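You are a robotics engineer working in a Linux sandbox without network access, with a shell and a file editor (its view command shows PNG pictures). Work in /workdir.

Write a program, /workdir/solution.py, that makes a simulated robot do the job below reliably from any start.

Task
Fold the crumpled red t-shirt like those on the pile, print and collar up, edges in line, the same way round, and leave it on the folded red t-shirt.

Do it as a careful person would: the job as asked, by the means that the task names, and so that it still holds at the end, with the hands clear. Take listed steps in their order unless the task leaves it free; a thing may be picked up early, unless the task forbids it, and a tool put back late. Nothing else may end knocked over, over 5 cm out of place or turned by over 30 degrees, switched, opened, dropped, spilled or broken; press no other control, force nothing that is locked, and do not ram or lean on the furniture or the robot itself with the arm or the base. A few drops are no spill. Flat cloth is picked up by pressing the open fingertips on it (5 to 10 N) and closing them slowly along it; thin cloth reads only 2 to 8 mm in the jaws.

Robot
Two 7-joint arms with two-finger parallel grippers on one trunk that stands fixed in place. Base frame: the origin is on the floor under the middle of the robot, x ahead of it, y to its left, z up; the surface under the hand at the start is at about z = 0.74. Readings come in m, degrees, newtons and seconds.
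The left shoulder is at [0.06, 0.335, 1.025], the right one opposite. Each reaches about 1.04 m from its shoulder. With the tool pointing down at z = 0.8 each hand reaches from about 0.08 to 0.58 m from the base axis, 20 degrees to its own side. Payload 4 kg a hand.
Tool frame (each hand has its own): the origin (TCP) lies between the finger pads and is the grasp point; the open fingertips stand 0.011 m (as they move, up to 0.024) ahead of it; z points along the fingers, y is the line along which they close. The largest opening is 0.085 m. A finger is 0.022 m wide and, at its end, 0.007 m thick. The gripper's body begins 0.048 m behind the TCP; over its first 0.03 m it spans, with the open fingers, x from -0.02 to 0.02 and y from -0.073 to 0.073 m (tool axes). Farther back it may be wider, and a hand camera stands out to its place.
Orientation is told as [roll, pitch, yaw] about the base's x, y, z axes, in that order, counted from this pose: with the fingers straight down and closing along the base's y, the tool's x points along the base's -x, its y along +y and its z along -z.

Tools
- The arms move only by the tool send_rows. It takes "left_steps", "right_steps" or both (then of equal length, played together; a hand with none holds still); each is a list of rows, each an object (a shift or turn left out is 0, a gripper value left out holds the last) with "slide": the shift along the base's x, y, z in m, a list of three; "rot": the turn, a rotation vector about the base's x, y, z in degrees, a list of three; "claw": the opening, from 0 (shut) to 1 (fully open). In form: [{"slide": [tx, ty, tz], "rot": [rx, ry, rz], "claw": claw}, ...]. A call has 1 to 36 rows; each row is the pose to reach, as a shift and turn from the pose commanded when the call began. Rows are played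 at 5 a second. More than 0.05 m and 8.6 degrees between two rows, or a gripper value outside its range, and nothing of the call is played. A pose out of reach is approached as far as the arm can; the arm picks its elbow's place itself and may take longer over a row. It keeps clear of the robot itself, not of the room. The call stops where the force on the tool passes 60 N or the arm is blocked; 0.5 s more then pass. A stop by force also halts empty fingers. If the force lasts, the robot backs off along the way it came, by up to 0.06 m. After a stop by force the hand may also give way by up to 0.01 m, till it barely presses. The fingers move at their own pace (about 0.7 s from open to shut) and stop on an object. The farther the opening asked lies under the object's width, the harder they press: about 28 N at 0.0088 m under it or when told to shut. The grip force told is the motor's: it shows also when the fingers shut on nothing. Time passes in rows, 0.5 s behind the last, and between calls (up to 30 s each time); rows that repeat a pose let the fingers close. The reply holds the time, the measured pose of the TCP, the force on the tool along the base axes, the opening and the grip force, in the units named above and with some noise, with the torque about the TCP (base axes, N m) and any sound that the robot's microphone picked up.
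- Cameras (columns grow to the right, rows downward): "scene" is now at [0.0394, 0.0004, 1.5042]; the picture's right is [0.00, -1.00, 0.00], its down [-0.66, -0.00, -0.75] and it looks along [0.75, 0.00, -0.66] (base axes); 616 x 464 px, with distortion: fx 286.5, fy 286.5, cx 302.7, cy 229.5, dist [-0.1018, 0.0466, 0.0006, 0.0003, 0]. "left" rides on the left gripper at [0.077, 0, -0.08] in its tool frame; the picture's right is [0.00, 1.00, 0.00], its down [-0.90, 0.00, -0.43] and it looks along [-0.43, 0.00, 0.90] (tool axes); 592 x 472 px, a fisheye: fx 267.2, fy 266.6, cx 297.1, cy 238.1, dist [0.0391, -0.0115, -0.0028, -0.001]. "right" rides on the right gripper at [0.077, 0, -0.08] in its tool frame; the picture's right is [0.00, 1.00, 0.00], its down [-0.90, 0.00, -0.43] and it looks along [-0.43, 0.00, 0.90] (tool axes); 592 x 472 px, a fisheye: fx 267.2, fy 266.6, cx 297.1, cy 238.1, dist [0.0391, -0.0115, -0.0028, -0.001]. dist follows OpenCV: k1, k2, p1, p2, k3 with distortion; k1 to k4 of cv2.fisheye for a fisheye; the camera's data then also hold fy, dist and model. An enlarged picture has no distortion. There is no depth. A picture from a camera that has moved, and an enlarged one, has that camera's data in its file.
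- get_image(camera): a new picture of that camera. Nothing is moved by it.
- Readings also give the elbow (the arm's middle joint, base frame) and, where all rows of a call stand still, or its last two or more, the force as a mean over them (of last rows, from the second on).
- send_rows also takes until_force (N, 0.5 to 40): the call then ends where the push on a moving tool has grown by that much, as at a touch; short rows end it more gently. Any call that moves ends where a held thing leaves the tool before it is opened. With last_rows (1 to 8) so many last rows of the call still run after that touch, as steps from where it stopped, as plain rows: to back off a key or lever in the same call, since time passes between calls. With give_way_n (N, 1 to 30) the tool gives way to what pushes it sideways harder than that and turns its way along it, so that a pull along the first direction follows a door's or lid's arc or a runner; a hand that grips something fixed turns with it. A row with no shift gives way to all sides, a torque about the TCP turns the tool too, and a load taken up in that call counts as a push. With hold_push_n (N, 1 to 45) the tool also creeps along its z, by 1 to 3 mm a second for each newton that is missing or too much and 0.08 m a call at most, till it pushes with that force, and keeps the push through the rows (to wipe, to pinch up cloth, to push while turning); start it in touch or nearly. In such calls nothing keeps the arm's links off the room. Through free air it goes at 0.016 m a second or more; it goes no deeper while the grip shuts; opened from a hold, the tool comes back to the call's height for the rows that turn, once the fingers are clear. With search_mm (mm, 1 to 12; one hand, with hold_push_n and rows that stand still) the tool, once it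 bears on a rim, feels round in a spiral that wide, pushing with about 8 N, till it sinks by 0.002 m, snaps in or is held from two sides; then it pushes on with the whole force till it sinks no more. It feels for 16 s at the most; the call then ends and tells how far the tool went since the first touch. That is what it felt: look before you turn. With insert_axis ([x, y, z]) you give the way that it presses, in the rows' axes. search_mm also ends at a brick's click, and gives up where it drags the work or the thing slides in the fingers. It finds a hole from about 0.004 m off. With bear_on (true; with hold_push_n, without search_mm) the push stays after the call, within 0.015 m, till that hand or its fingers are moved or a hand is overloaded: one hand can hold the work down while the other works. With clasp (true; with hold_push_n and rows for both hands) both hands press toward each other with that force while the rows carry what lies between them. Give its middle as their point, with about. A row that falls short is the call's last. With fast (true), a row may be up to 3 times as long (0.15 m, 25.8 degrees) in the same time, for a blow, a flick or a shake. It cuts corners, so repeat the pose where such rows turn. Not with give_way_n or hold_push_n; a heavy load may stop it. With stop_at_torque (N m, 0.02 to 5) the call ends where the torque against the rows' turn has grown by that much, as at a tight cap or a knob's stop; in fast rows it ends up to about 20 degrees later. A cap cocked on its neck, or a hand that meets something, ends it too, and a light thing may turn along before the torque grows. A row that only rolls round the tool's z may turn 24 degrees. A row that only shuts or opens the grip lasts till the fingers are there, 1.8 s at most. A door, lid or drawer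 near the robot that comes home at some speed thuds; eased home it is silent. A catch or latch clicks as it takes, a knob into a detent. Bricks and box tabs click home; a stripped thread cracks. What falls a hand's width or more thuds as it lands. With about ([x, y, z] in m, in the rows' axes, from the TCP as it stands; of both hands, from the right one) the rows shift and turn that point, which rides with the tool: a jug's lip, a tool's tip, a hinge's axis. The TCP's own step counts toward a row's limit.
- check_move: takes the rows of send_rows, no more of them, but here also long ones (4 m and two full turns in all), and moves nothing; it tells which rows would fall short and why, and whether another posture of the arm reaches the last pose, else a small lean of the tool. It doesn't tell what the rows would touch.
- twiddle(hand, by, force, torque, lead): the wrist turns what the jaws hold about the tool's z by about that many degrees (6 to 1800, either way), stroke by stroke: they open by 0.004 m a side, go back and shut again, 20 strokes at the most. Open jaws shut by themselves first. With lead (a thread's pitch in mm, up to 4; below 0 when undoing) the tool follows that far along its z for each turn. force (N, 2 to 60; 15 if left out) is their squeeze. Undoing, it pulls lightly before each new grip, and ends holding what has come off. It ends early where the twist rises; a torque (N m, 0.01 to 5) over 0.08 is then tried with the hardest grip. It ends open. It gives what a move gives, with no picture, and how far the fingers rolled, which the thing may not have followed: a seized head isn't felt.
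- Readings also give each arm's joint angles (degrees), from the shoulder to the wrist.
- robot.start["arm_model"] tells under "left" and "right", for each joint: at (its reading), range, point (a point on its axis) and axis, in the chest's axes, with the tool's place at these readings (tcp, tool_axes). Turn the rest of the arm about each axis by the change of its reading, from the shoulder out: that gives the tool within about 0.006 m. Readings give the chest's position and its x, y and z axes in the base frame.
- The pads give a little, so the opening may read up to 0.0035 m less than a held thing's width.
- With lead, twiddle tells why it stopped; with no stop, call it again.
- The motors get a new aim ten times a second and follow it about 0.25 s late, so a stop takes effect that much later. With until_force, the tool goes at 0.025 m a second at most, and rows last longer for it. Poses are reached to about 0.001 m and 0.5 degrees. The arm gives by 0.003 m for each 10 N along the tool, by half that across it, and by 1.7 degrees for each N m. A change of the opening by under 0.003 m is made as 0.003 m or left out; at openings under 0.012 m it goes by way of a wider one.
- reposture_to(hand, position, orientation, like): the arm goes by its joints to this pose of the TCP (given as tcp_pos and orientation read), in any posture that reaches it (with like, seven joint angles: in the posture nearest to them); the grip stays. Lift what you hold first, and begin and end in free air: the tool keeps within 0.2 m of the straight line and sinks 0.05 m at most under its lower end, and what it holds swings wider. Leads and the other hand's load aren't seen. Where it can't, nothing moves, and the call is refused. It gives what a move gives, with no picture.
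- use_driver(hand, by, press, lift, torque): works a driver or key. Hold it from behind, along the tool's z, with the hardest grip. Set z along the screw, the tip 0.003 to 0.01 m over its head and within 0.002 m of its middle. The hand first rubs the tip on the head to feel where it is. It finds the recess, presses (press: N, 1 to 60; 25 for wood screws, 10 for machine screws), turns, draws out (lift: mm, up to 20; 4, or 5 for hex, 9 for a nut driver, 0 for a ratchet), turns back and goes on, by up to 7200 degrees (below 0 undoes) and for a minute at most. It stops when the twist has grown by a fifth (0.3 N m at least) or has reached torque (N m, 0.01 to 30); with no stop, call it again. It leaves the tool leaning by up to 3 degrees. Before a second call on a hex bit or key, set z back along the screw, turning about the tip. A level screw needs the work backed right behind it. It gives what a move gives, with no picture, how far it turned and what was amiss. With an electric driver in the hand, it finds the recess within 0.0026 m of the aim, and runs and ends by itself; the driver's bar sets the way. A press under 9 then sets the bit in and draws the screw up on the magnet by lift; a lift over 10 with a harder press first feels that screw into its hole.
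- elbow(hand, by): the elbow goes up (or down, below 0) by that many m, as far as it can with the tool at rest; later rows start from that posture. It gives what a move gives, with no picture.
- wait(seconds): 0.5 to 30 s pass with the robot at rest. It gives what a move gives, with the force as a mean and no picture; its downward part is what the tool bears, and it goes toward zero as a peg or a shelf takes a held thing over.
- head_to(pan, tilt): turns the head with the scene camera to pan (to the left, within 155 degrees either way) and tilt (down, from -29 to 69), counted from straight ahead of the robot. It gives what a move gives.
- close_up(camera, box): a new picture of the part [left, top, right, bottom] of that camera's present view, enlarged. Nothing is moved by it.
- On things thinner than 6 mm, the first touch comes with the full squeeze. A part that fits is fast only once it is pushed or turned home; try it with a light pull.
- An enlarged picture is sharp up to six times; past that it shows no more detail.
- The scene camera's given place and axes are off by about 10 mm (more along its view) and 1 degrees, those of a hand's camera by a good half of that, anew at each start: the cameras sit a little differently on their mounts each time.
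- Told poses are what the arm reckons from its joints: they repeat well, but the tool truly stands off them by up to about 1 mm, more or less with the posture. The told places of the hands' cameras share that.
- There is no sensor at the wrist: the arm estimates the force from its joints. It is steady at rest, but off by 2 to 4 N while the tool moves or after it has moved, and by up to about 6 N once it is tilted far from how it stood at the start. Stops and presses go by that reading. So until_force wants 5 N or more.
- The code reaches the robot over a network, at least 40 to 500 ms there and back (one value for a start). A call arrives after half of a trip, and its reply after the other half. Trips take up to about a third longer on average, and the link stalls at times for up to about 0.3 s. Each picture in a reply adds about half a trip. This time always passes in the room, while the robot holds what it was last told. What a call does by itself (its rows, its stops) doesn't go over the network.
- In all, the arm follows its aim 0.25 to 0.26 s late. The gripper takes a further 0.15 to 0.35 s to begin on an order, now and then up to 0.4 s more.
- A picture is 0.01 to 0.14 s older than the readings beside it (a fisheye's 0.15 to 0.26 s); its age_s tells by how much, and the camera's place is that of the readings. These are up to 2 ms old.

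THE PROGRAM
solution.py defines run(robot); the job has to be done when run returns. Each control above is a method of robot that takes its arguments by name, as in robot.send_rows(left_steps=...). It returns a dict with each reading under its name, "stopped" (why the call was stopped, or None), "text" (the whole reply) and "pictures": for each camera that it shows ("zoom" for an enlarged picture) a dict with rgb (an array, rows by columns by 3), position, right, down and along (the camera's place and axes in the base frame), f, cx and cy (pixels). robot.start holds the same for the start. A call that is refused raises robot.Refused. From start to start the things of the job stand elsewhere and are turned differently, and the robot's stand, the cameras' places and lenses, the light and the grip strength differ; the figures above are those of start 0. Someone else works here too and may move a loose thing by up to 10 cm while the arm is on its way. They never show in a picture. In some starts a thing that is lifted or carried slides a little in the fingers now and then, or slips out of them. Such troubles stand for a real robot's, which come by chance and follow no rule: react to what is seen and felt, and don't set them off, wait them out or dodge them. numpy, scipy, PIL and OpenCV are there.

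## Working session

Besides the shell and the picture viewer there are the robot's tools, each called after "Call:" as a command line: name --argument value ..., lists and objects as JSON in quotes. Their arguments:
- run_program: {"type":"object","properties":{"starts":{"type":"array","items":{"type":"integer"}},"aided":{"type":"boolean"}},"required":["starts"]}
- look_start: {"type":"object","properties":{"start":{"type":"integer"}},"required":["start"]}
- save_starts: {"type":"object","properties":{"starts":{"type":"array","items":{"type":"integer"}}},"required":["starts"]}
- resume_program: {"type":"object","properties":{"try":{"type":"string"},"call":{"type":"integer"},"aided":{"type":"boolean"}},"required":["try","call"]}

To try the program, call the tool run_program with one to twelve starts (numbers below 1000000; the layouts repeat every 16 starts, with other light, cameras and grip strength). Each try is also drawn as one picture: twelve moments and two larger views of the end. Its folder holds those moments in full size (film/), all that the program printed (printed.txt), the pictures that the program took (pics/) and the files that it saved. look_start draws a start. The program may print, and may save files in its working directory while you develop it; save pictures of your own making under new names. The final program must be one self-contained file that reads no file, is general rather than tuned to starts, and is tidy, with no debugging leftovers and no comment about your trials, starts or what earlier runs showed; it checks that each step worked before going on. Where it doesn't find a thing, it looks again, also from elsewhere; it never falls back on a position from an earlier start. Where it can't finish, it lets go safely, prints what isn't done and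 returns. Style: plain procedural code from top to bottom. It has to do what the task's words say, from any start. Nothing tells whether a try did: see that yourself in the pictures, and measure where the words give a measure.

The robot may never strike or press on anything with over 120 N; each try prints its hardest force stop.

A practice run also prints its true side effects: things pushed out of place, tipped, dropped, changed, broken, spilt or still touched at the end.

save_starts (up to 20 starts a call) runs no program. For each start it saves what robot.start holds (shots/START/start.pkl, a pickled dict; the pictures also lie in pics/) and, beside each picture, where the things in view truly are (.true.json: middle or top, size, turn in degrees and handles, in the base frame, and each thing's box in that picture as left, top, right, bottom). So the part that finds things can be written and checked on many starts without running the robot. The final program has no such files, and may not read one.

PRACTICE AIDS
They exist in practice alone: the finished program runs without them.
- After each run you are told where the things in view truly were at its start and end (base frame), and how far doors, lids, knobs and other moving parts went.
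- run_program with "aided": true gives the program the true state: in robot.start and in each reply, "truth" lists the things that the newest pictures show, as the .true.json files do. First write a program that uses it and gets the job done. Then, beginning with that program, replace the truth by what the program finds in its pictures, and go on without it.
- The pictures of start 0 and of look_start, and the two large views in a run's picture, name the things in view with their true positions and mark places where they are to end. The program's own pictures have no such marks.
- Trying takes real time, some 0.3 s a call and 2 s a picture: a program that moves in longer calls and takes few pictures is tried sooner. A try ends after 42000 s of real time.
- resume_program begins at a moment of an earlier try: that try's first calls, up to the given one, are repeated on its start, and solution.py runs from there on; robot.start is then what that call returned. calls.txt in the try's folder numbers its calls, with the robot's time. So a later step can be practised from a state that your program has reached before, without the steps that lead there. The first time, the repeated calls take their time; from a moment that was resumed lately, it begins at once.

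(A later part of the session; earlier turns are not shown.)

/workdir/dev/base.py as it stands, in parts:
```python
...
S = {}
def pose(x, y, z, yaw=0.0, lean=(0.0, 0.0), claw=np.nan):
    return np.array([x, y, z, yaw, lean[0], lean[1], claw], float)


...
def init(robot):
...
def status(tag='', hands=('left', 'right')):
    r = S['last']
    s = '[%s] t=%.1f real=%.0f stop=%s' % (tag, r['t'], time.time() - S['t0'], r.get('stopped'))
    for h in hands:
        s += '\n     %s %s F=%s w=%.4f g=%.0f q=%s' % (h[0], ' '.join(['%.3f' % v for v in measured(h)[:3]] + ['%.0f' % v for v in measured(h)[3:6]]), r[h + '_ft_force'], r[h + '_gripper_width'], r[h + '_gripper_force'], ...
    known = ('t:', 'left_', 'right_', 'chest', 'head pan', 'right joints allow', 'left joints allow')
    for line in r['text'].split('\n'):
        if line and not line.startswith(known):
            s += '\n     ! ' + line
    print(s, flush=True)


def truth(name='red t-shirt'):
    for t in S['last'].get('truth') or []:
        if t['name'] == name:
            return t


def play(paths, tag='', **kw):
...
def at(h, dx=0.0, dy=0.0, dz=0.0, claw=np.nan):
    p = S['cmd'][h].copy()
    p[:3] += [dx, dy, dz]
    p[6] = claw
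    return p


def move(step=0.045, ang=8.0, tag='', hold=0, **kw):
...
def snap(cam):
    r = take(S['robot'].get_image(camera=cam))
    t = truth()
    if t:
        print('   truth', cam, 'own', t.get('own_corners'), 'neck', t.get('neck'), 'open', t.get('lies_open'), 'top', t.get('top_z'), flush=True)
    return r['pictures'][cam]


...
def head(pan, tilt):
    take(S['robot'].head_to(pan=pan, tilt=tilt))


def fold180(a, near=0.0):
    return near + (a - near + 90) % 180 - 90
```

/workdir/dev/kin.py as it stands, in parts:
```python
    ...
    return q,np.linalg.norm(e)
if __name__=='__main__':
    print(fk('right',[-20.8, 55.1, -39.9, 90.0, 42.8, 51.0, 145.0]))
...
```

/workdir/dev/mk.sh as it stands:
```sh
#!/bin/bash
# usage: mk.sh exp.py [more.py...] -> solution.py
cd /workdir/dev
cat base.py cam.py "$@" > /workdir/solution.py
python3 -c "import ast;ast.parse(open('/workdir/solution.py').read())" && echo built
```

Call:
run_program --starts '[1,7,4,2,12,5]' --aided true

```text
start 1: the program ran to its end; ended at 20 s after 11 calls; force stops 0; side effects: kids tee is still touched; picture: runs/004_start1/film.png
truly, at the start (base frame, m): red pile top [0.516, 0.32, 0.794], turned -90.0 degrees; red t-shirt middle [0.579, -0.314, 0.766], its own corners (two of the hem, then the upper outer ends) [[0.578, -0.333, 0.741], [0.622, -0.283, 0.741], [0.65, -0.251, 0.745], [0.529, -0.399, 0.741]], the middle of its top edge [0.688, -0.278, 0.741], 24% lying open; folded red t-shirt middle [0.511, 0.315, 0.783], turned -89.0 degrees; folded red t-shirt middle [0.521, 0.319, 0.762], turned -91.0 degrees; shirt board middle [0.516, 0.32, 0.746], turned -90.0 degrees
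truly, at the end (base frame, m): red pile top [0.516, 0.32, 0.794], turned -90.0 degrees; red t-shirt middle [0.591, -0.145, 1.21], its own corners (two of the hem, then the upper outer ends) [[0.514, -0.163, 1.149], [0.603, -0.098, 0.999], [0.637, -0.163, 1.008], [0.581, -0.152, 1.401]], the middle of its top edge [0.551, -0.194, 1.224], 12% lying open; folded red t-shirt middle [0.511, 0.315, 0.783], turned -89.0 degrees; folded red t-shirt middle [0.521, 0.319, 0.762], turned -91.0 degrees; shirt board middle [0.516, 0.32, 0.746], turned -90.0 degrees
wall 1798830384.660248
variant 579 yaw 64.95740182218304
[above] t=3.2 real=2 stop=None
     l 0.546 0.320 0.919 0 0 -0 F=[-1.8, -0.9, 0.1] w=0.0853 g=0 q=[31, 36, 49, 90, -30, 66, 24]
     r 0.530 -0.418 0.860 65 -0 0 F=[2.1, -1.4, 0.9] w=0.0512 g=0 q=[-24, 36, -20, 94, 15, 51, 62]
   truth left own [[0.578, -0.333, 0.741], [0.622, -0.283, 0.741], [0.65, -0.251, 0.745], [0.529, -0.399, 0.741]] neck [0.688, -0.278, 0.741] open 0.24 top 0.813
   truth right own [[0.578, -0.333, 0.741], [0.622, -0.283, 0.741], [0.65, -0.251, 0.745], [0.529, -0.399, 0.741]] neck [0.688, -0.278, 0.741] open 0.24 top 0.813
[near] t=6.0 real=10 stop=None
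     l 0.400 0.450 1.100 -0 0 -0 F=[-1.3, -0.2, 0.0] w=0.0853 g=0 q=[31, 8, 60, 91, -7, 84, 29]
     r 0.531 -0.418 0.775 65 -0 0 F=[3.1, -1.9, 0.1] w=0.0512 g=0 q=[-21, 44, -17, 98, 18, 39, 59]
[touch] t=7.7 real=31 stop=stopped in row 5 (right hand): the force on the tool changed by as much as was asked; the commanded pose now lies on the row's line, as far along as the tool got
     r 0.531 -0.418 0.764 65 -0 0 F=[2.7, -2.3, 1.9] w=0.0516 g=0 q=[-21, 45, -16, 98, 19, 38, 59]
     ! stopped in row 5 (right hand): the force on the tool changed by as much as was asked; the commanded pose now lies on the row's line, as far along as the tool got
[pinch] t=12.7 real=102 stop=None
     r 0.531 -0.417 0.767 65 0 -0 F=[1.7, -1.4, 6.1] w=0.0044 g=33 q=[-21, 45, -16, 99, 19, 37, 59]
   truth right own [[0.578, -0.333, 0.741], [0.622, -0.283, 0.741], [0.65, -0.251, 0.745], [0.539, -0.4, 0.744]] neck [0.688, -0.279, 0.741] open 0.23 top 0.813
[lift] t=17.4 real=174 stop=None
     r 0.550 -0.151 1.397 -0 60 10 F=[2.5, -6.2, -0.3] w=0.0036 g=30 q=[-19, -5, -42, 74, 12, 51, -27]
   truth scene own [[0.515, -0.166, 1.149], [0.604, -0.1, 0.999], [0.638, -0.163, 1.008], [0.581, -0.152, 1.401]] neck [0.552, -0.195, 1.224] open 0.12 top 1.417
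   truth right own [[0.521, -0.163, 1.148], [0.601, -0.084, 1.0], [0.644, -0.148, 1.008], [0.581, -0.152, 1.401]] neck [0.555, -0.19, 1.222] open 0.12 top 1.417
wall 1798830587.9679725

start 7: the program ran to its end; ended at 16 s after 11 calls; force stops 0; side effects: kids tee is still touched; picture: runs/004_start7/film.png
truly, at the start (base frame, m): red pile top [0.566, 0.37, 0.794], turned -90.0 degrees; red t-shirt middle [0.526, -0.3, 0.766], its own corners (two of the hem, then the upper outer ends) [[0.523, -0.318, 0.741], [0.572, -0.272, 0.741], [0.602, -0.243, 0.745], [0.469, -0.38, 0.741]], the middle of its top edge [0.638, -0.273, 0.741], 24% lying open; folded red t-shirt middle [0.561, 0.365, 0.783], turned -89.0 degrees; folded red t-shirt middle [0.571, 0.369, 0.762], turned -91.0 degrees; shirt board middle [0.566, 0.37, 0.746], turned -90.0 degrees
truly, at the end (base frame, m): red pile top [0.566, 0.37, 0.794], turned -90.0 degrees; red t-shirt middle [0.591, -0.144, 1.214], its own corners (two of the hem, then the upper outer ends) [[0.53, -0.152, 1.146], [0.626, -0.094, 0.998], [0.631, -0.149, 1.015], [0.58, -0.15, 1.404]], the middle of its top edge [0.583, -0.203, 1.229], 12% lying open; folded red t-shirt middle [0.561, 0.365, 0.783], turned -89.0 degrees; folded red t-shirt middle [0.571, 0.369, 0.762], turned -91.0 degrees; shirt board middle [0.566, 0.37, 0.746], turned -90.0 degrees
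wall 1798830385.5389676
variant 526 yaw 59.98986235968178
[above] t=3.0 real=2 stop=None
     l 0.596 0.370 0.920 0 -0 -0 F=[0.9, 2.2, 0.5] w=0.0853 g=0 q=[27, 48, 64, 79, -43, 78, 37]
     r 0.469 -0.400 0.860 60 -0 0 F=[0.7, -2.3, -1.9] w=0.0512 g=0 q=[8, 29, 26, 108, -17, 45, 87]
   truth left own [[0.523, -0.318, 0.741], [0.572, -0.272, 0.741], [0.602, -0.243, 0.745], [0.469, -0.38, 0.741]] neck [0.638, -0.273, 0.741] open 0.24 top 0.813
   truth right own [[0.523, -0.318, 0.741], [0.572, -0.272, 0.741], [0.602, -0.243, 0.745], [0.469, -0.38, 0.741]] neck [0.638, -0.273, 0.741] open 0.24 top 0.813
[near] t=6.3 real=18 stop=None
     l 0.401 0.450 1.100 -0 0 -0 F=[1.3, 0.3, -2.0] w=0.0853 g=0 q=[44, 17, 85, 91, -17, 87, 41]
     r 0.469 -0.399 0.775 60 0 -0 F=[0.4, -1.4, -1.0] w=0.0512 g=0 q=[5, 38, 21, 113, -24, 32, 93]
[touch] t=7.9 real=38 stop=stopped in row 5 (right hand): the force on the tool changed by as much as was asked; the commanded pose now lies on the row's line, as far along as the tool got
     r 0.470 -0.398 0.764 60 -0 -0 F=[0.8, -1.4, 1.1] w=0.0515 g=0 q=[4, 40, 20, 112, -25, 31, 93]
     ! stopped in row 5 (right hand): the force on the tool changed by as much as was asked; the commanded pose now lies on the row's line, as far along as the tool got
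[pinch] t=10.1 real=74 stop=None
     r 0.469 -0.399 0.768 60 -0 -0 F=[-0.9, -1.1, 2.9] w=0.0047 g=18 q=[4, 39, 20, 113, -24, 31, 92]
   truth right own [[0.523, -0.318, 0.741], [0.572, -0.273, 0.741], [0.602, -0.243, 0.745], [0.478, -0.382, 0.744]] neck [0.638, -0.274, 0.741] open 0.23 top 0.813
[lift] t=14.4 real=147 stop=None
     r 0.550 -0.149 1.399 -0 60 10 F=[2.3, 0.6, -1.3] w=0.0045 g=17 q=[32, -4, 0, 75, 24, 53, -36]
   truth scene own [[0.527, -0.154, 1.147], [0.626, -0.106, 0.997], [0.626, -0.159, 1.015], [0.58, -0.15, 1.404]] neck [0.579, -0.206, 1.231] open 0.12 top 1.42
   truth right own [[0.528, -0.154, 1.147], [0.625, -0.103, 0.997], [0.628, -0.158, 1.015], [0.58, -0.15, 1.404]] neck [0.581, -0.205, 1.23] open 0.12 top 1.42
wall 1798830556.2539208

start 4: the program ran to its end; ended at 19 s after 11 calls; force stops 0; side effects: kids tee is still touched; picture: runs/004_start4/film.png
truly, at the start (base frame, m): red pile top [0.565, 0.364, 0.794], turned -92.0 degrees; red t-shirt middle [0.601, -0.26, 0.766], its own corners (two of the hem, then the upper outer ends) [[0.597, -0.279, 0.741], [0.649, -0.237, 0.741], [0.682, -0.21, 0.745], [0.538, -0.336, 0.741]], the middle of its top edge [0.715, -0.244, 0.741], 24% lying open; folded red t-shirt middle [0.56, 0.36, 0.783], turned -90.0 degrees; folded red t-shirt middle [0.57, 0.362, 0.762], turned -93.0 degrees; shirt board middle [0.565, 0.364, 0.746], turned -92.0 degrees
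truly, at the end (base frame, m): red pile top [0.565, 0.364, 0.794], turned -92.0 degrees; red t-shirt middle [0.552, -0.145, 1.226], its own corners (two of the hem, then the upper outer ends) [[0.502, -0.174, 1.034], [0.555, -0.148, 1.029], [0.61, -0.13, 1.161], [0.592, -0.177, 1.208]], the middle of its top edge [0.596, -0.152, 1.407], 12% lying open; folded red t-shirt middle [0.56, 0.36, 0.783], turned -90.0 degrees; folded red t-shirt middle [0.57, 0.362, 0.762], turned -93.0 degrees; shirt board middle [0.565, 0.364, 0.746], turned -92.0 degrees
wall 1798830385.4806194
variant 601 yaw -9.05072167718373
[above] t=3.5 real=2 stop=None
     l 0.595 0.364 0.920 0 -0 -0 F=[-0.2, -0.4, 0.1] w=0.0853 g=0 q=[27, 47, 61, 79, -41, 77, 34]
     r 0.694 -0.275 0.859 -9 0 -0 F=[0.0, 0.0, 0.2] w=0.0512 g=0 q=[21, 57, 42, 56, -35, 76, 4]
   truth left own [[0.597, -0.279, 0.741], [0.649, -0.237, 0.741], [0.682, -0.21, 0.745], [0.538, -0.336, 0.741]] neck [0.715, -0.244, 0.741] open 0.24 top 0.813
   truth right own [[0.597, -0.279, 0.741], [0.649, -0.237, 0.741], [0.682, -0.21, 0.745], [0.538, -0.336, 0.741]] neck [0.715, -0.244, 0.741] open 0.24 top 0.813
[near] t=7.0 real=27 stop=None
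     l 0.401 0.449 1.100 -0 -0 -0 F=[-0.3, -0.5, -1.3] w=0.0853 g=0 q=[42, 15, 80, 90, -15, 87, 38]
     r 0.694 -0.275 0.775 -9 0 -0 F=[-0.3, 0.0, 1.0] w=0.0512 g=0 q=[21, 63, 39, 61, -38, 67, 7]
[touch] t=8.7 real=56 stop=stopped in row 5 (right hand): the force on the tool changed by as much as was asked; the commanded pose now lies on the row's line, as far along as the tool got
     r 0.695 -0.276 0.766 -9 0 0 F=[-0.4, -0.1, 2.6] w=0.0512 g=1 q=[21, 64, 39, 61, -38, 66, 7]
     ! stopped in row 5 (right hand): the force on the tool changed by as much as was asked; the commanded pose now lies on the row's line, as far along as the tool got
[pinch] t=13.1 real=128 stop=None
     r 0.695 -0.274 0.768 -9 0 0 F=[0.4, 0.4, 7.3] w=0.0067 g=25 q=[20, 64, 39, 60, -38, 66, 7]
   truth right own [[0.597, -0.279, 0.741], [0.649, -0.236, 0.741], [0.683, -0.21, 0.745], [0.54, -0.339, 0.741]] neck [0.728, -0.267, 0.742] open 0.24 top 0.807
[lift] t=17.4 real=194 stop=None
     r 0.548 -0.152 1.397 -0 60 10 F=[-2.0, 1.7, -1.7] w=0.0063 g=24 q=[72, -7, 34, 76, 34, 56, -42]
   truth scene own [[0.511, -0.176, 1.033], [0.56, -0.145, 1.029], [0.61, -0.128, 1.161], [0.594, -0.175, 1.208]] neck [0.596, -0.152, 1.407] open 0.11 top 1.407
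   truth right own [[0.502, -0.172, 1.033], [0.552, -0.143, 1.029], [0.61, -0.128, 1.161], [0.592, -0.174, 1.207]] neck [0.596, -0.152, 1.407] open 0.12 top 1.407
wall 1798830605.728009

start 2: the program ran to its end; ended at 14 s after 11 calls; force stops 0; side effects: kids tee is still touched; picture: runs/004_start2/film.png
truly, at the start (base frame, m): red pile top [0.516, 0.32, 0.794], turned -90.0 degrees; red t-shirt middle [0.544, -0.339, 0.766], its own corners (two of the hem, then the upper outer ends) [[0.545, -0.358, 0.741], [0.583, -0.303, 0.741], [0.606, -0.268, 0.745], [0.505, -0.43, 0.741]], the middle of its top edge [0.648, -0.29, 0.741], 24% lying open; folded red t-shirt middle [0.511, 0.316, 0.783], turned -89.0 degrees; folded red t-shirt middle [0.521, 0.32, 0.762], turned -91.0 degrees; shirt board middle [0.516, 0.32, 0.746], turned -90.0 degrees
truly, at the end (base frame, m): red pile top [0.516, 0.32, 0.794], turned -90.0 degrees; red t-shirt middle [0.549, -0.143, 1.229], its own corners (two of the hem, then the upper outer ends) [[0.525, -0.191, 1.033], [0.553, -0.134, 1.033], [0.605, -0.109, 1.165], [0.604, -0.164, 1.21]], the middle of its top edge [0.596, -0.144, 1.412], 11% lying open; folded red t-shirt middle [0.511, 0.316, 0.783], turned -89.0 degrees; folded red t-shirt middle [0.521, 0.32, 0.762], turned -91.0 degrees; shirt board middle [0.516, 0.32, 0.746], turned -90.0 degrees
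wall 1798830385.5242548
variant 544 yaw 7.561428427666954
[above] t=3.2 real=2 stop=None
     l 0.546 0.320 0.920 0 -0 0 F=[-1.2, 1.6, 0.9] w=0.0853 g=0 q=[39, 45, 68, 90, -42, 74, 35]
     r 0.637 -0.327 0.860 7 0 0 F=[-0.2, 1.2, 0.1] w=0.0513 g=0 q=[18, 48, 36, 73, -29, 66, 27]
   truth left own [[0.545, -0.358, 0.741], [0.583, -0.303, 0.741], [0.606, -0.268, 0.745], [0.505, -0.43, 0.741]] neck [0.648, -0.29, 0.741] open 0.24 top 0.813
   truth right own [[0.545, -0.358, 0.741], [0.583, -0.303, 0.741], [0.606, -0.268, 0.745], [0.505, -0.43, 0.741]] neck [0.648, -0.29, 0.741] open 0.24 top 0.813
[near] t=5.3 real=16 stop=None
     l 0.399 0.450 1.099 0 0 0 F=[-0.1, 0.5, -1.2] w=0.0853 g=0 q=[45, 18, 87, 91, -18, 87, 42]
     r 0.637 -0.327 0.775 7 0 0 F=[-0.7, -0.1, 0.6] w=0.0513 g=0 q=[17, 55, 32, 77, -32, 56, 29]
[touch] t=6.9 real=42 stop=stopped in row 5 (right hand): the force on the tool changed by as much as was asked; the commanded pose now lies on the row's line, as far along as the tool got
     r 0.638 -0.327 0.766 8 0 0 F=[0.0, 1.0, 3.0] w=0.0497 g=0 q=[16, 56, 32, 78, -32, 55, 30]
     ! stopped in row 5 (right hand): the force on the tool changed by as much as was asked; the commanded pose now lies on the row's line, as far along as the tool got
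[pinch] t=8.5 real=68 stop=None
     r 0.637 -0.326 0.770 8 0 0 F=[-1.2, 1.5, 1.7] w=0.0081 g=7 q=[17, 55, 32, 77, -32, 55, 29]
   truth right own [[0.545, -0.358, 0.741], [0.582, -0.302, 0.741], [0.607, -0.268, 0.745], [0.505, -0.43, 0.741]] neck [0.667, -0.308, 0.742] open 0.23 top 0.808
[lift] t=12.4 real=127 stop=None
     r 0.549 -0.150 1.399 0 60 10 F=[2.4, -0.8, -1.0] w=0.0067 g=12 q=[60, -5, 24, 75, 29, 55, -38]
   truth scene own [[0.522, -0.2, 1.035], [0.556, -0.146, 1.034], [0.608, -0.112, 1.165], [0.602, -0.172, 1.211]] neck [0.596, -0.144, 1.412] open 0.11 top 1.412
   truth right own [[0.525, -0.195, 1.034], [0.555, -0.138, 1.034], [0.607, -0.111, 1.165], [0.603, -0.167, 1.211]] neck [0.596, -0.144, 1.412] open 0.11 top 1.412
wall 1798830530.7142563

start 12: the program ran to its end; ended at 15 s after 11 calls; force stops 0; side effects: kids tee is still touched; picture: runs/004_start12/film.png
truly, at the start (base frame, m): red pile top [0.466, 0.37, 0.794], turned -90.0 degrees; red t-shirt middle [0.49, -0.259, 0.766], its own corners (two of the hem, then the upper outer ends) [[0.485, -0.277, 0.741], [0.54, -0.24, 0.741], [0.575, -0.216, 0.745], [0.42, -0.328, 0.741]], the middle of its top edge [0.605, -0.253, 0.741], 24% lying open; folded red t-shirt middle [0.461, 0.365, 0.783], turned -89.0 degrees; folded red t-shirt middle [0.471, 0.37, 0.762], turned -91.0 degrees; shirt board middle [0.466, 0.37, 0.746], turned -90.0 degrees
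truly, at the end (base frame, m): red pile top [0.466, 0.37, 0.794], turned -90.0 degrees; red t-shirt middle [0.588, -0.145, 1.213], its own corners (two of the hem, then the upper outer ends) [[0.539, -0.153, 1.145], [0.617, -0.087, 0.997], [0.626, -0.159, 1.014], [0.579, -0.148, 1.404]], the middle of its top edge [0.573, -0.201, 1.227], 11% lying open; folded red t-shirt middle [0.461, 0.365, 0.783], turned -89.0 degrees; folded red t-shirt middle [0.471, 0.37, 0.762], turned -91.0 degrees; shirt board middle [0.466, 0.37, 0.746], turned -90.0 degrees
wall 1798830385.68938
variant 490 yaw 50.13975737899062
[above] t=2.9 real=2 stop=None
     l 0.496 0.370 0.920 0 -0 -0 F=[-0.7, 1.4, 0.9] w=0.0853 g=0 q=[36, 38, 68, 100, -39, 68, 42]
     r 0.417 -0.347 0.860 50 -0 0 F=[1.2, 0.0, -0.3] w=0.0512 g=0 q=[-7, 22, -6, 118, 3, 38, 49]
   truth left own [[0.485, -0.277, 0.741], [0.54, -0.24, 0.741], [0.575, -0.216, 0.745], [0.42, -0.328, 0.741]] neck [0.605, -0.253, 0.741] open 0.24 top 0.813
   truth right own [[0.485, -0.277, 0.741], [0.54, -0.24, 0.741], [0.575, -0.216, 0.745], [0.42, -0.328, 0.741]] neck [0.605, -0.253, 0.741] open 0.24 top 0.813
[near] t=4.8 real=9 stop=None
     l 0.400 0.450 1.100 -0 0 -0 F=[-0.2, 0.5, -1.2] w=0.0853 g=0 q=[44, 17, 85, 91, -17, 87, 41]
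     r 0.417 -0.347 0.775 50 0 0 F=[-0.3, 0.5, 0.3] w=0.0512 g=0 q=[-5, 34, -4, 123, 5, 23, 47]
[touch] t=6.4 real=28 stop=stopped in row 5 (right hand): the force on the tool changed by as much as was asked; the commanded pose now lies on the row's line, as far along as the tool got
     r 0.417 -0.347 0.764 50 -0 0 F=[0.3, -0.3, 2.5] w=0.0516 g=1 q=[-5, 35, -3, 123, 6, 21, 47]
     ! stopped in row 5 (right hand): the force on the tool changed by as much as was asked; the commanded pose now lies on the row's line, as far along as the tool got
[pinch] t=9.0 real=68 stop=None
     r 0.417 -0.346 0.767 50 -0 0 F=[1.2, -0.4, 2.9] w=0.0044 g=28 q=[-6, 35, -4, 123, 6, 21, 47]
   truth right own [[0.485, -0.277, 0.741], [0.54, -0.24, 0.741], [0.575, -0.217, 0.745], [0.428, -0.332, 0.745]] neck [0.605, -0.254, 0.741] open 0.23 top 0.813
[lift] t=13.2 real=131 stop=None
     r 0.550 -0.149 1.399 0 59 10 F=[2.5, 0.7, -2.9] w=0.0040 g=33 q=[-1, -4, -28, 73, 17, 52, -30]
   truth scene own [[0.536, -0.155, 1.146], [0.622, -0.095, 0.996], [0.621, -0.165, 1.014], [0.579, -0.148, 1.404]] neck [0.572, -0.203, 1.228] open 0.11 top 1.421
   truth right own [[0.537, -0.155, 1.145], [0.618, -0.092, 0.996], [0.623, -0.163, 1.014], [0.579, -0.148, 1.404]] neck [0.572, -0.202, 1.228] open 0.11 top 1.421
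wall 1798830544.4604652

start 5: the program ran to its end; ended at 17 s after 11 calls; force stops 0; side effects: kids tee is still touched; picture: runs/004_start5/film.png
truly, at the start (base frame, m): red pile top [0.516, 0.52, 0.794], turned -90.0 degrees; red t-shirt middle [0.533, -0.163, 0.766], its own corners (two of the hem, then the upper outer ends) [[0.531, -0.182, 0.741], [0.578, -0.135, 0.741], [0.608, -0.104, 0.745], [0.479, -0.246, 0.741]], the middle of its top edge [0.644, -0.134, 0.741], 24% lying open; folded red t-shirt middle [0.511, 0.515, 0.783], turned -89.0 degrees; folded red t-shirt middle [0.521, 0.519, 0.762], turned -91.0 degrees; shirt board middle [0.516, 0.52, 0.746], turned -90.0 degrees
truly, at the end (base frame, m): red pile top [0.516, 0.52, 0.794], turned -90.0 degrees; red t-shirt middle [0.586, -0.137, 1.213], its own corners (two of the hem, then the upper outer ends) [[0.542, -0.152, 1.145], [0.605, -0.074, 1.0], [0.624, -0.139, 1.014], [0.581, -0.151, 1.402]], the middle of its top edge [0.579, -0.191, 1.226], 11% lying open; folded red t-shirt middle [0.511, 0.515, 0.783], turned -89.0 degrees; folded red t-shirt middle [0.521, 0.519, 0.762], turned -91.0 degrees; shirt board middle [0.516, 0.52, 0.746], turned -90.0 degrees
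wall 1798830385.702121
variant 533 yaw 62.10272896905235
[above] t=3.1 real=2 stop=None
     l 0.546 0.520 0.920 -0 -0 0 F=[-2.4, 2.2, -0.8] w=0.0853 g=0 q=[-52, 51, -64, 80, 46, 77, -12]
     r 0.479 -0.265 0.860 62 -0 -0 F=[0.7, -0.3, 0.9] w=0.0512 g=0 q=[27, 30, 26, 107, -18, 46, 70]
   truth left own [[0.531, -0.182, 0.741], [0.578, -0.135, 0.741], [0.608, -0.104, 0.745], [0.479, -0.246, 0.741]] neck [0.644, -0.134, 0.741] open 0.24 top 0.813
   truth right own [[0.531, -0.182, 0.741], [0.578, -0.135, 0.741], [0.608, -0.104, 0.745], [0.479, -0.246, 0.741]] neck [0.644, -0.134, 0.741] open 0.24 top 0.813
[near] t=5.7 real=10 stop=None
     l 0.400 0.449 1.100 0 -0 0 F=[-1.1, 1.7, 0.1] w=0.0853 g=0 q=[-76, 25, -86, 88, 26, 90, -9]
     r 0.479 -0.264 0.775 62 -0 -0 F=[1.6, -0.4, 0.7] w=0.0512 g=0 q=[23, 39, 21, 110, -23, 34, 75]
[touch] t=7.3 real=30 stop=stopped in row 5 (right hand): the force on the tool changed by as much as was asked; the commanded pose now lies on the row's line, as far along as the tool got
     r 0.480 -0.264 0.764 62 -0 -0 F=[2.2, 1.9, 2.3] w=0.0515 g=0 q=[22, 41, 19, 110, -24, 32, 75]
     ! stopped in row 5 (right hand): the force on the tool changed by as much as was asked; the commanded pose now lies on the row's line, as far along as the tool got
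[pinch] t=9.5 real=66 stop=None
     r 0.479 -0.264 0.768 62 0 0 F=[-0.7, 0.9, 3.7] w=0.0045 g=33 q=[22, 40, 19, 111, -24, 32, 76]
   truth right own [[0.531, -0.182, 0.741], [0.578, -0.135, 0.741], [0.608, -0.104, 0.746], [0.489, -0.248, 0.744]] neck [0.644, -0.135, 0.741] open 0.23 top 0.813
[lift] t=14.5 real=143 stop=None
     r 0.549 -0.150 1.399 -0 60 10 F=[0.1, 0.8, 0.2] w=0.0035 g=30 q=[45, -5, 12, 75, 27, 53, -37]
   truth scene own [[0.542, -0.152, 1.145], [0.608, -0.075, 1.0], [0.624, -0.141, 1.014], [0.581, -0.151, 1.402]] neck [0.578, -0.191, 1.226] open 0.11 top 1.421
   truth right own [[0.542, -0.152, 1.145], [0.605, -0.074, 1.0], [0.624, -0.139, 1.014], [0.581, -0.151, 1.402]] neck [0.579, -0.191, 1.226] open 0.11 top 1.421
wall 1798830561.2786946
```

```bash
cd /workdir/dev; ls ../runs/004_start1/pics; cat > mont.py <<'EOF'
import sys, cv2, numpy as np
def mont(files, out='/tmp/m.png', cols=3, w=500):
    ims=[]
    for f in files:
        im=cv2.imread(f) if isinstance(f,str) else f
        h=int(w*0.78)
        s=min(w/im.shape[1],h/im.shape[0])
        im=cv2.resize(im,None,fx=s,fy=s,interpolation=cv2.INTER_AREA if s<1 else cv2.INTER_CUBIC)
        c=np.zeros((h,w,3),np.uint8); c[:im.shape[0],:im.shape[1]]=im[:h,:w]
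        if isinstance(f,str): cv2.putText(c,'/'.join(p for p in f.split('/')[-3:] if p!='pics')[:-4],(3,12),0,0.42,(0,255,255),1)
        ims.append(c)
    while len(ims)%cols: ims.append(np.zeros_like(ims[0]))
    cv2.imwrite(out,np.vstack([np.hstack(ims[i:i+cols]) for i in range(0,len(ims),cols)]))
if __name__=='__main__':
    mont(sys.argv[3:],cols=int(sys.argv[1]),w=int(sys.argv[2]))
EOF
python3 mont.py 3 560 $(ls ../runs/004_start1/pics/*.png | tail -5) $(ls ../runs/004_start4/pics/*scene.png | tail -1)
```

```text
000_left.json
000_left.png
000_right.json
000_right.png
000_scene.json
000_scene.png
002_left.json
002_left.png
003_right.json
003_right.png
009_right.json
009_right.png
013_scene.json
013_scene.png
014_right.json
014_right.png
```

View /tmp/m.png

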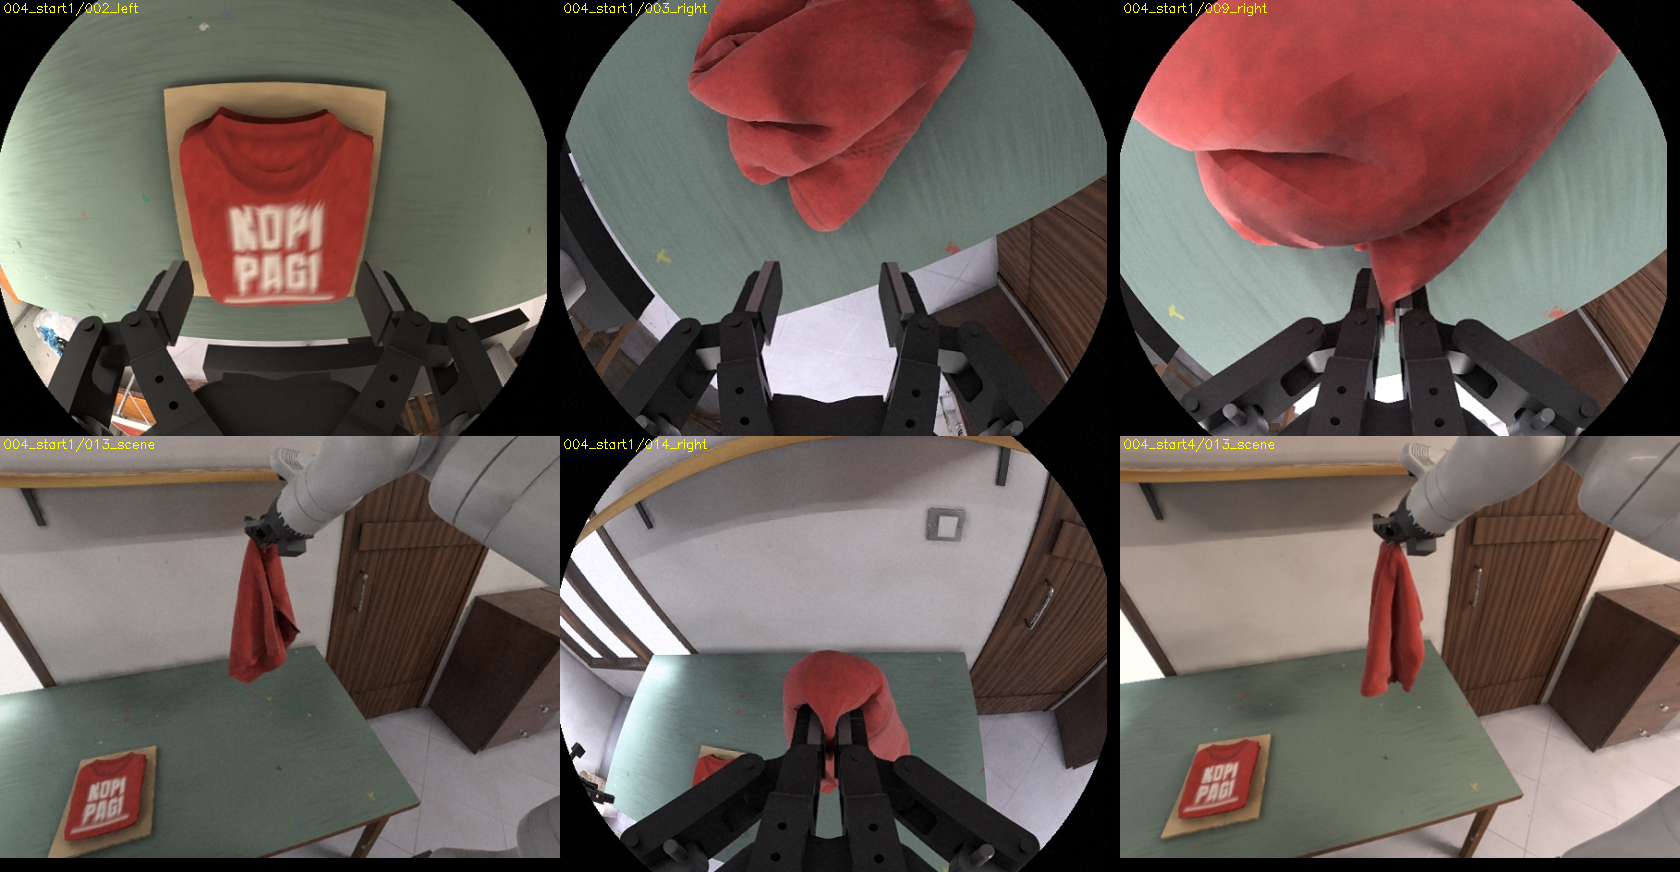

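```bash
cd /workdir/dev && python3 - <<'EOF'
s=open('base.py').read()
s=s.replace("S = {}\n","S = {}\n\n\ndef log(*a):\n    with open('log.txt', 'a') as f:\n        print(*a, file=f)\n",1)
s=s.replace("print(s, flush=True)","log(s)").replace("print('   truth'","log('   truth'").replace(", flush=True)",")")
s=s.replace("if line and not line.startswith(known):","if line and not line.startswith(known + ('stopped in',)):").replace("r.get('stopped'))","(r.get('stopped') or '')[:70])")
open('base.py','w').write(s)
EOF
cat > prim.py <<'EOF'
TABLE = 0.74


def tip_ahead(claw):
    return np.interp(claw, [0, 0.3, 0.6, 1.0], [0.0245, 0.024, 0.0205, 0.011])


def pinch(grips, claw=0.5, z=TABLE + 0.002):
    """grips: hand -> (x, y, yaw)"""
    def P(g, c, dz):
        return pose(g[0], g[1], z + tip_ahead(c) + dz, g[2], claw=c)
    move(**{h: [P(g, claw, 0.07)] for h, g in grips.items()}, tag='above', fast=True, step=0.1, ang=20)
    paths = {h: [P(g, claw, 0.035), P(g, claw, 0.012), P(g, claw, 0.003), P(g, claw, 0), P(g, claw, 0)] + [P(g, c, 0) for c in (claw * 0.66, claw * 0.33, 0, 0, 0)] for h, g in grips.items()}
    play(paths, tag='pinch')
EOF
cat > e3.py <<'EOF'
def run(robot):
    init(robot)
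    t = truth()
    c = np.array(t['centre'])
    variant = {579: 'ss', 526: 'sh', 601: 'neck', 544: 'neck', 490: 'ss', 533: 'sh'}[int(round(c[0] * 1000))]
    tip = np.array(t['corners'][2 if variant == 'neck' else 1])
    d = (c - tip)[:2]; d /= np.linalg.norm(d)
    g = tip[:2] + d * 0.02
    yaw = fold180(np.degrees(np.arctan2(d[1], d[0])))
    log('variant', variant, 'yaw', yaw)
    move(left=pose(0.45, 0.35, 1.1, 0), right=pose(g[0], g[1], 0.9, yaw, claw=0.5), tag='above', fast=True, step=0.1, ang=22)
    pinch({'right': (g[0], g[1], yaw)})
    move(right=[pose(g[0], g[1], 0.95, yaw), pose(0.5, -0.05, 1.22, 45, (20, 20))], tag='lift', hold=3)
    move(right=[pose(0.5, -0.05, 1.14, 60, (10, 20)), pose(0.5, -0.25, 0.88, 90, (0, 30)), pose(0.5, -0.42, 0.79, 90, (0, 30))], tag='lay')
    head(-8, 55)
    snap('scene')
    move(left=pose(0.55, -0.08, 1.0, 0), tag='look', fast=True, step=0.1, ang=22)
    snap('left')
    t = truth()
    own = np.array(t['own_corners'])
    held = S['cmd']['right'][:3]
    far = np.linalg.norm(own - held, axis=1)
    if variant == 'ss':
        k = 2 + np.argmax(far[2:])
    else:
        k = np.argmax(far[:2])
    d = held[:2] - own[k, :2]; L = np.linalg.norm(d); d /= L
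    g = own[k, :2] + d * 0.012
    log('second', k, own[k], L)
    pinch({'left': (g[0], g[1], fold180(np.degrees(np.arctan2(d[1], d[0])), -90))})
    if variant == 'neck':
        move(right=[at('right', claw=0.6)] * 3 + [at('right', dz=0.1)], tag='release')
        move(left=[at('left', dz=0.2), pose(0.5, 0.05, 1.22, -45, (20, -20))], right=pose(0.4, -0.4, 1.1, 0), tag='lift', hold=3)
        snap('scene')
        move(left=[pose(0.5, -0.15, 1.14, -60, (10, -20)), pose(0.5, -0.05, 0.88, -90, (0, -30)), pose(0.5, 0.12, 0.79, -90, (0, -30))], tag='lay')
        snap('scene')
        move(right=pose(0.55, -0.15, 1.0, 0), tag='look', fast=True, step=0.1, ang=22)
        snap('right')
        return
    w = L / 2 - 0.02
    move(left=[at('left', dz=0.1), pose(0.55, -0.12 + w, 1.2, -90, (25, -20))], right=[at('right', dz=0.1), pose(0.55, -0.12 - w, 1.2, 90, (25, 20))], tag='lift', hold=2)
    head(-10, 40)
    snap('scene')
    move(left=at('left', dy=0.05), right=at('right', dy=-0.05), step=0.005, until_force=5, tag='stretch')
    snap('scene')
    w = (S['cmd']['left'][1] - S['cmd']['right'][1]) / 2 - 0.003
    def both(x, z, lean):
        return pose(x, -0.12 + w, z, -90, (lean, -20)), pose(x, -0.12 - w, z, 90, (lean, 20))
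    ways = [both(0.72, 1.15, 40), both(0.70, 1.05, 35), both(0.5, 0.85, 20), both(0.34, 0.785, 10)]
    move(left=[a for a, b in ways], right=[b for a, b in ways], tag='lay')
    move(left=[at('left', claw=0.6)] * 3 + [at('left', dy=0.04, dz=0.04), pose(0.4, 0.3, 1.05)], right=[at('right', claw=0.6)] * 3 + [at('right', dy=-0.04, dz=0.04), pose(0.4, -0.45, 1.05)], tag='release')
    head(-10, 55)
    snap('scene')
    move(right=pose(0.55, -0.12, 1.08, 0, claw=1), tag='look', fast=True, step=0.1, ang=22)
    snap('right')
EOF
./mk.sh prim.py e3.py
```

```text
built
```

Call:
run_program --starts '[1,7,4,2,12,5]' --aided true

```text
start 1: the program ran to its end; ended at 59 s after 22 calls; force stops 0; side effects: none; picture: runs/005_start1/film.png
truly, at the start (base frame, m): red pile top [0.516, 0.32, 0.794], turned -90.0 degrees; red t-shirt middle [0.579, -0.314, 0.766], its own corners (two of the hem, then the upper outer ends) [[0.578, -0.333, 0.741], [0.622, -0.283, 0.741], [0.65, -0.251, 0.745], [0.529, -0.399, 0.741]], the middle of its top edge [0.688, -0.278, 0.741], 24% lying open; folded red t-shirt middle [0.511, 0.315, 0.783], turned -89.0 degrees; folded red t-shirt middle [0.521, 0.319, 0.762], turned -91.0 degrees; shirt board middle [0.516, 0.32, 0.746], turned -90.0 degrees
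truly, at the end (base frame, m): red pile top [0.516, 0.32, 0.794], turned -90.0 degrees; red t-shirt middle [0.405, -0.106, 0.747], its own corners (two of the hem, then the upper outer ends) [[0.58, -0.266, 0.745], [0.595, 0.045, 0.745], [0.343, 0.111, 0.743], [0.351, -0.316, 0.76]], the middle of its top edge [0.427, -0.104, 0.746], 66% lying open; folded red t-shirt middle [0.511, 0.315, 0.783], turned -89.0 degrees; folded red t-shirt middle [0.521, 0.319, 0.762], turned -91.0 degrees; shirt board middle [0.516, 0.32, 0.746], turned -90.0 degrees

start 7: the program ran to its end; ended at 61 s after 22 calls; force stops 0; side effects: none; picture: runs/005_start7/film.png
truly, at the start (base frame, m): red pile top [0.566, 0.37, 0.794], turned -90.0 degrees; red t-shirt middle [0.526, -0.3, 0.766], its own corners (two of the hem, then the upper outer ends) [[0.523, -0.318, 0.741], [0.572, -0.272, 0.741], [0.602, -0.243, 0.745], [0.469, -0.38, 0.741]], the middle of its top edge [0.638, -0.273, 0.741], 24% lying open; folded red t-shirt middle [0.561, 0.365, 0.783], turned -89.0 degrees; folded red t-shirt middle [0.571, 0.369, 0.762], turned -91.0 degrees; shirt board middle [0.566, 0.37, 0.746], turned -90.0 degrees
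truly, at the end (base frame, m): red pile top [0.566, 0.37, 0.794], turned -90.0 degrees; red t-shirt middle [0.42, -0.154, 0.747], its own corners (two of the hem, then the upper outer ends) [[0.507, -0.125, 0.742], [0.33, 0.095, 0.746], [0.618, -0.038, 0.75], [0.361, -0.347, 0.758]], the middle of its top edge [0.528, -0.28, 0.742], 61% lying open; folded red t-shirt middle [0.561, 0.365, 0.783], turned -89.0 degrees; folded red t-shirt middle [0.571, 0.369, 0.762], turned -91.0 degrees; shirt board middle [0.566, 0.37, 0.746], turned -90.0 degrees

start 4: the program ran to its end; ended at 54 s after 18 calls; force stops 0; side effects: kids tee is still touched; picture: runs/005_start4/film.png
truly, at the start (base frame, m): red pile top [0.565, 0.364, 0.794], turned -92.0 degrees; red t-shirt middle [0.601, -0.26, 0.766], its own corners (two of the hem, then the upper outer ends) [[0.597, -0.279, 0.741], [0.649, -0.237, 0.741], [0.682, -0.21, 0.745], [0.538, -0.336, 0.741]], the middle of its top edge [0.715, -0.244, 0.741], 24% lying open; folded red t-shirt middle [0.56, 0.36, 0.783], turned -90.0 degrees; folded red t-shirt middle [0.57, 0.362, 0.762], turned -93.0 degrees; shirt board middle [0.565, 0.364, 0.746], turned -92.0 degrees
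truly, at the end (base frame, m): red pile top [0.565, 0.364, 0.794], turned -92.0 degrees; red t-shirt middle [0.514, -0.092, 0.76], its own corners (two of the hem, then the upper outer ends) [[0.508, 0.101, 0.742], [0.498, 0.125, 0.774], [0.493, -0.214, 0.747], [0.56, -0.113, 0.753]], the middle of its top edge [0.52, -0.109, 0.741], 29% lying open; folded red t-shirt middle [0.56, 0.36, 0.783], turned -90.0 degrees; folded red t-shirt middle [0.57, 0.362, 0.762], turned -93.0 degrees; shirt board middle [0.565, 0.364, 0.746], turned -92.0 degrees

start 2: the program ran to its end; ended at 49 s after 18 calls; force stops 0; side effects: kids tee is still touched; picture: runs/005_start2/film.png
truly, at the start (base frame, m): red pile top [0.516, 0.32, 0.794], turned -90.0 degrees; red t-shirt middle [0.544, -0.339, 0.766], its own corners (two of the hem, then the upper outer ends) [[0.545, -0.358, 0.741], [0.583, -0.303, 0.741], [0.606, -0.268, 0.745], [0.505, -0.43, 0.741]], the middle of its top edge [0.648, -0.29, 0.741], 24% lying open; folded red t-shirt middle [0.511, 0.316, 0.783], turned -89.0 degrees; folded red t-shirt middle [0.521, 0.32, 0.762], turned -91.0 degrees; shirt board middle [0.516, 0.32, 0.746], turned -90.0 degrees
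truly, at the end (base frame, m): red pile top [0.516, 0.32, 0.794], turned -90.0 degrees; red t-shirt middle [0.508, -0.087, 0.765], its own corners (two of the hem, then the upper outer ends) [[0.507, 0.069, 0.746], [0.5, 0.127, 0.776], [0.562, -0.212, 0.745], [0.426, -0.142, 0.762]], the middle of its top edge [0.57, -0.094, 0.748], 27% lying open; folded red t-shirt middle [0.511, 0.316, 0.783], turned -89.0 degrees; folded red t-shirt middle [0.521, 0.32, 0.762], turned -91.0 degrees; shirt board middle [0.516, 0.32, 0.746], turned -90.0 degrees

start 12: the program ran to its end; ended at 51 s after 22 calls; force stops 0; side effects: none; picture: runs/005_start12/film.png
truly, at the start (base frame, m): red pile top [0.466, 0.37, 0.794], turned -90.0 degrees; red t-shirt middle [0.49, -0.259, 0.766], its own corners (two of the hem, then the upper outer ends) [[0.485, -0.277, 0.741], [0.54, -0.24, 0.741], [0.575, -0.216, 0.745], [0.42, -0.328, 0.741]], the middle of its top edge [0.605, -0.253, 0.741], 24% lying open; folded red t-shirt middle [0.461, 0.365, 0.783], turned -89.0 degrees; folded red t-shirt middle [0.471, 0.37, 0.762], turned -91.0 degrees; shirt board middle [0.466, 0.37, 0.746], turned -90.0 degrees
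truly, at the end (base frame, m): red pile top [0.466, 0.37, 0.794], turned -90.0 degrees; red t-shirt middle [0.405, -0.13, 0.747], its own corners (two of the hem, then the upper outer ends) [[0.595, -0.269, 0.742], [0.581, 0.038, 0.747], [0.345, 0.09, 0.741], [0.359, -0.335, 0.753]], the middle of its top edge [0.42, -0.126, 0.746], 66% lying open; folded red t-shirt middle [0.461, 0.365, 0.783], turned -89.0 degrees; folded red t-shirt middle [0.471, 0.37, 0.762], turned -91.0 degrees; shirt board middle [0.466, 0.37, 0.746], turned -90.0 degrees

start 5: the program ran to its end; ended at 64 s after 22 calls; force stops 0; side effects: none; picture: runs/005_start5/film.png
truly, at the start (base frame, m): red pile top [0.516, 0.52, 0.794], turned -90.0 degrees; red t-shirt middle [0.533, -0.163, 0.766], its own corners (two of the hem, then the upper outer ends) [[0.531, -0.182, 0.741], [0.578, -0.135, 0.741], [0.608, -0.104, 0.745], [0.479, -0.246, 0.741]], the middle of its top edge [0.644, -0.134, 0.741], 24% lying open; folded red t-shirt middle [0.511, 0.515, 0.783], turned -89.0 degrees; folded red t-shirt middle [0.521, 0.519, 0.762], turned -91.0 degrees; shirt board middle [0.516, 0.52, 0.746], turned -90.0 degrees
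truly, at the end (base frame, m): red pile top [0.516, 0.52, 0.794], turned -90.0 degrees; red t-shirt middle [0.424, -0.155, 0.746], its own corners (two of the hem, then the upper outer ends) [[0.498, -0.125, 0.742], [0.326, 0.092, 0.742], [0.619, -0.039, 0.751], [0.348, -0.342, 0.72]], the middle of its top edge [0.53, -0.28, 0.746], 61% lying open; folded red t-shirt middle [0.511, 0.515, 0.783], turned -89.0 degrees; folded red t-shirt middle [0.521, 0.519, 0.762], turned -91.0 degrees; shirt board middle [0.516, 0.52, 0.746], turned -90.0 degrees
```

```bash
cd /workdir/dev; ls ../runs/005_start1 ../runs/005_start1/pics | grep -v json | tr '\n' ' '; cat ../runs/005_start1/log.txt | cut -c1-190; python3 mont.py 3 520 $(ls ../runs/005_start1/pics/*.png | tail -6)  $(ls ../runs/005_start7/pics/*.png | tail -3)
```

```text
../runs/005_start1: calls.txt film film.png log.txt pics printed.txt solution.py  ../runs/005_start1/pics: 000_left.png 000_right.png 000_scene.png 009_scene.png 011_left.png 018_scene.png 020_scene.png 025_scene.png 027_right.png variant ss yaw 64.95740182218304
[above] t=3.1 real=2 stop=
     l 0.449 0.350 1.101 0 -0 -0 F=[-2.6, -0.6, 0.8] w=0.0853 g=0 q=[42, 15, 60, 85, -13, 86, 18]
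     r 0.531 -0.419 0.900 65 0 0 F=[2.5, -2.0, 1.4] w=0.0423 g=0 q=[-25, 33, -22, 92, 14, 57, 63]
[above] t=4.0 real=2 stop=
     r 0.531 -0.418 0.835 65 0 0 F=[2.6, -1.7, 1.7] w=0.0423 g=0 q=[-23, 38, -20, 96, 17, 47, 61]
[pinch] t=12.4 real=98 stop=
     r 0.531 -0.417 0.768 65 -0 0 F=[1.0, -0.9, 5.8] w=0.0044 g=8 q=[-22, 45, -17, 98, 19, 38, 59]
[lift] t=17.0 real=148 stop=
     r 0.500 -0.050 1.220 45 20 20 F=[2.7, -3.5, 0.1] w=0.0044 g=7 q=[3, 11, -32, 70, 0, 72, 11]
[lay] t=21.0 real=191 stop=
     r 0.500 -0.421 0.789 90 0 30 F=[5.1, -1.7, 2.5] w=0.0044 g=7 q=[-51, 55, -38, 93, 4, 51, 110]
   truth scene own [[0.478, -0.232, 0.742], [0.503, 0.01, 0.742], [0.601, -0.037, 0.741], [0.516, -0.398, 0.771]] neck [0.582, -0.234, 0.755] open 0.49 top 0.8
[look] t=25.0 real=241 stop=
     l 0.550 -0.081 0.999 0 0 0 F=[-1.8, 0.5, -0.7] w=0.0853 g=0 q=[53, 53, 47, 37, -36, 97, -26]
   truth left own [[0.478, -0.232, 0.742], [0.503, 0.01, 0.742], [0.601, -0.037, 0.741], [0.516, -0.397, 0.771]] neck [0.582, -0.234, 0.755] open 0.49 top 0.8
second 2 [ 0.601 -0.037  0.741] 0.3960934233233367
[above] t=27.7 real=276 stop=
     l 0.597 -0.049 0.834 -105 -0 -0 F=[-1.7, -1.5, -0.6] w=0.0428 g=0 q=[23, 62, -33, 49, 30, 75, 55]
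[pinch] t=36.1 real=400 stop=
     l 0.598 -0.049 0.767 -105 0 -0 F=[-0.3, -1.9, 2.0] w=0.0064 g=15 q=[23, 67, -31, 52, 31, 67, 54]
[lift] t=39.4 real=454 stop=
     l 0.550 0.058 1.200 -90 25 -20 F=[-0.9, 0.3, -0.8] w=0.0064 g=14 q=[-6, 16, -44, 72, 10, 64, 54]
     r 0.550 -0.298 1.200 90 25 20 F=[2.7, -3.6, 0.8] w=0.0044 g=7 q=[-51, 12, -52, 77, -10, 69, 93]
   truth scene own [[0.558, -0.273, 0.907], [0.537, 0.03, 0.905], [0.562, 0.058, 1.173], [0.573, -0.277, 1.185]] neck [0.571, -0.131, 1.061] open 0.21 top 1.207
[stretch] t=44.1 real=526 stop=
     l 0.550 0.108 1.200 -90 25 -20 F=[-3.3, -2.6, -0.1] w=0.0064 g=14 q=[-16, 13, -45, 75, 3, 63, 63]
     r 0.550 -0.347 1.199 90 25 20 F=[2.4, -1.1, -0.4] w=0.0044 g=6 q=[-56, 14, -51, 75, -11, 72, 99]
   truth scene own [[0.56, -0.263, 0.921], [0.539, 0.033, 0.917], [0.562, 0.108, 1.173], [0.575, -0.33, 1.185]] neck [0.563, -0.12, 1.098] open 0.13 top 1.206
[lay] t=48.9 real=594 stop=
     l 0.340 0.105 0.784 -90 10 -20 F=[-0.8, -3.4, -0.9] w=0.0064 g=13 q=[15, 33, -16, 141, 17, -12, 44]
     r 0.339 -0.345 0.785 90 10 20 F=[1.4, 0.6, 1.6] w=0.0040 g=6 q=[-57, 39, -39, 141, 8, 5, 106]
[release] t=53.9 real=615 stop=
     l 0.400 0.301 1.051 0 -0 0 F=[-2.6, -2.3, -0.1] w=0.0516 g=0 q=[-30, 7, -40, 99, 5, 74, -10]
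     r 0.400 -0.451 1.051 0 -0 0 F=[1.9, -0.6, -1.8] w=0.0512 g=0 q=[-44, 9, -29, 96, 4, 75, 14]
   truth scene own [[0.58, -0.266, 0.745], [0.595, 0.045, 0.745], [0.343, 0.111, 0.743], [0.351, -0.316, 0.76]] neck [0.427, -0.104, 0.746] open 0.66 top 0.775
[look] t=58.5 real=618 stop=
     r 0.550 -0.122 1.081 0 0 0 F=[1.9, -3.9, 1.4] w=0.0853 g=0 q=[7, 34, -33, 57, 18, 92, -35]
   truth right own [[0.58, -0.266, 0.745], [0.595, 0.045, 0.745], [0.343, 0.111, 0.743], [0.351, -0.316, 0.76]] neck [0.427, -0.104, 0.746] open 0.66 top 0.775
```

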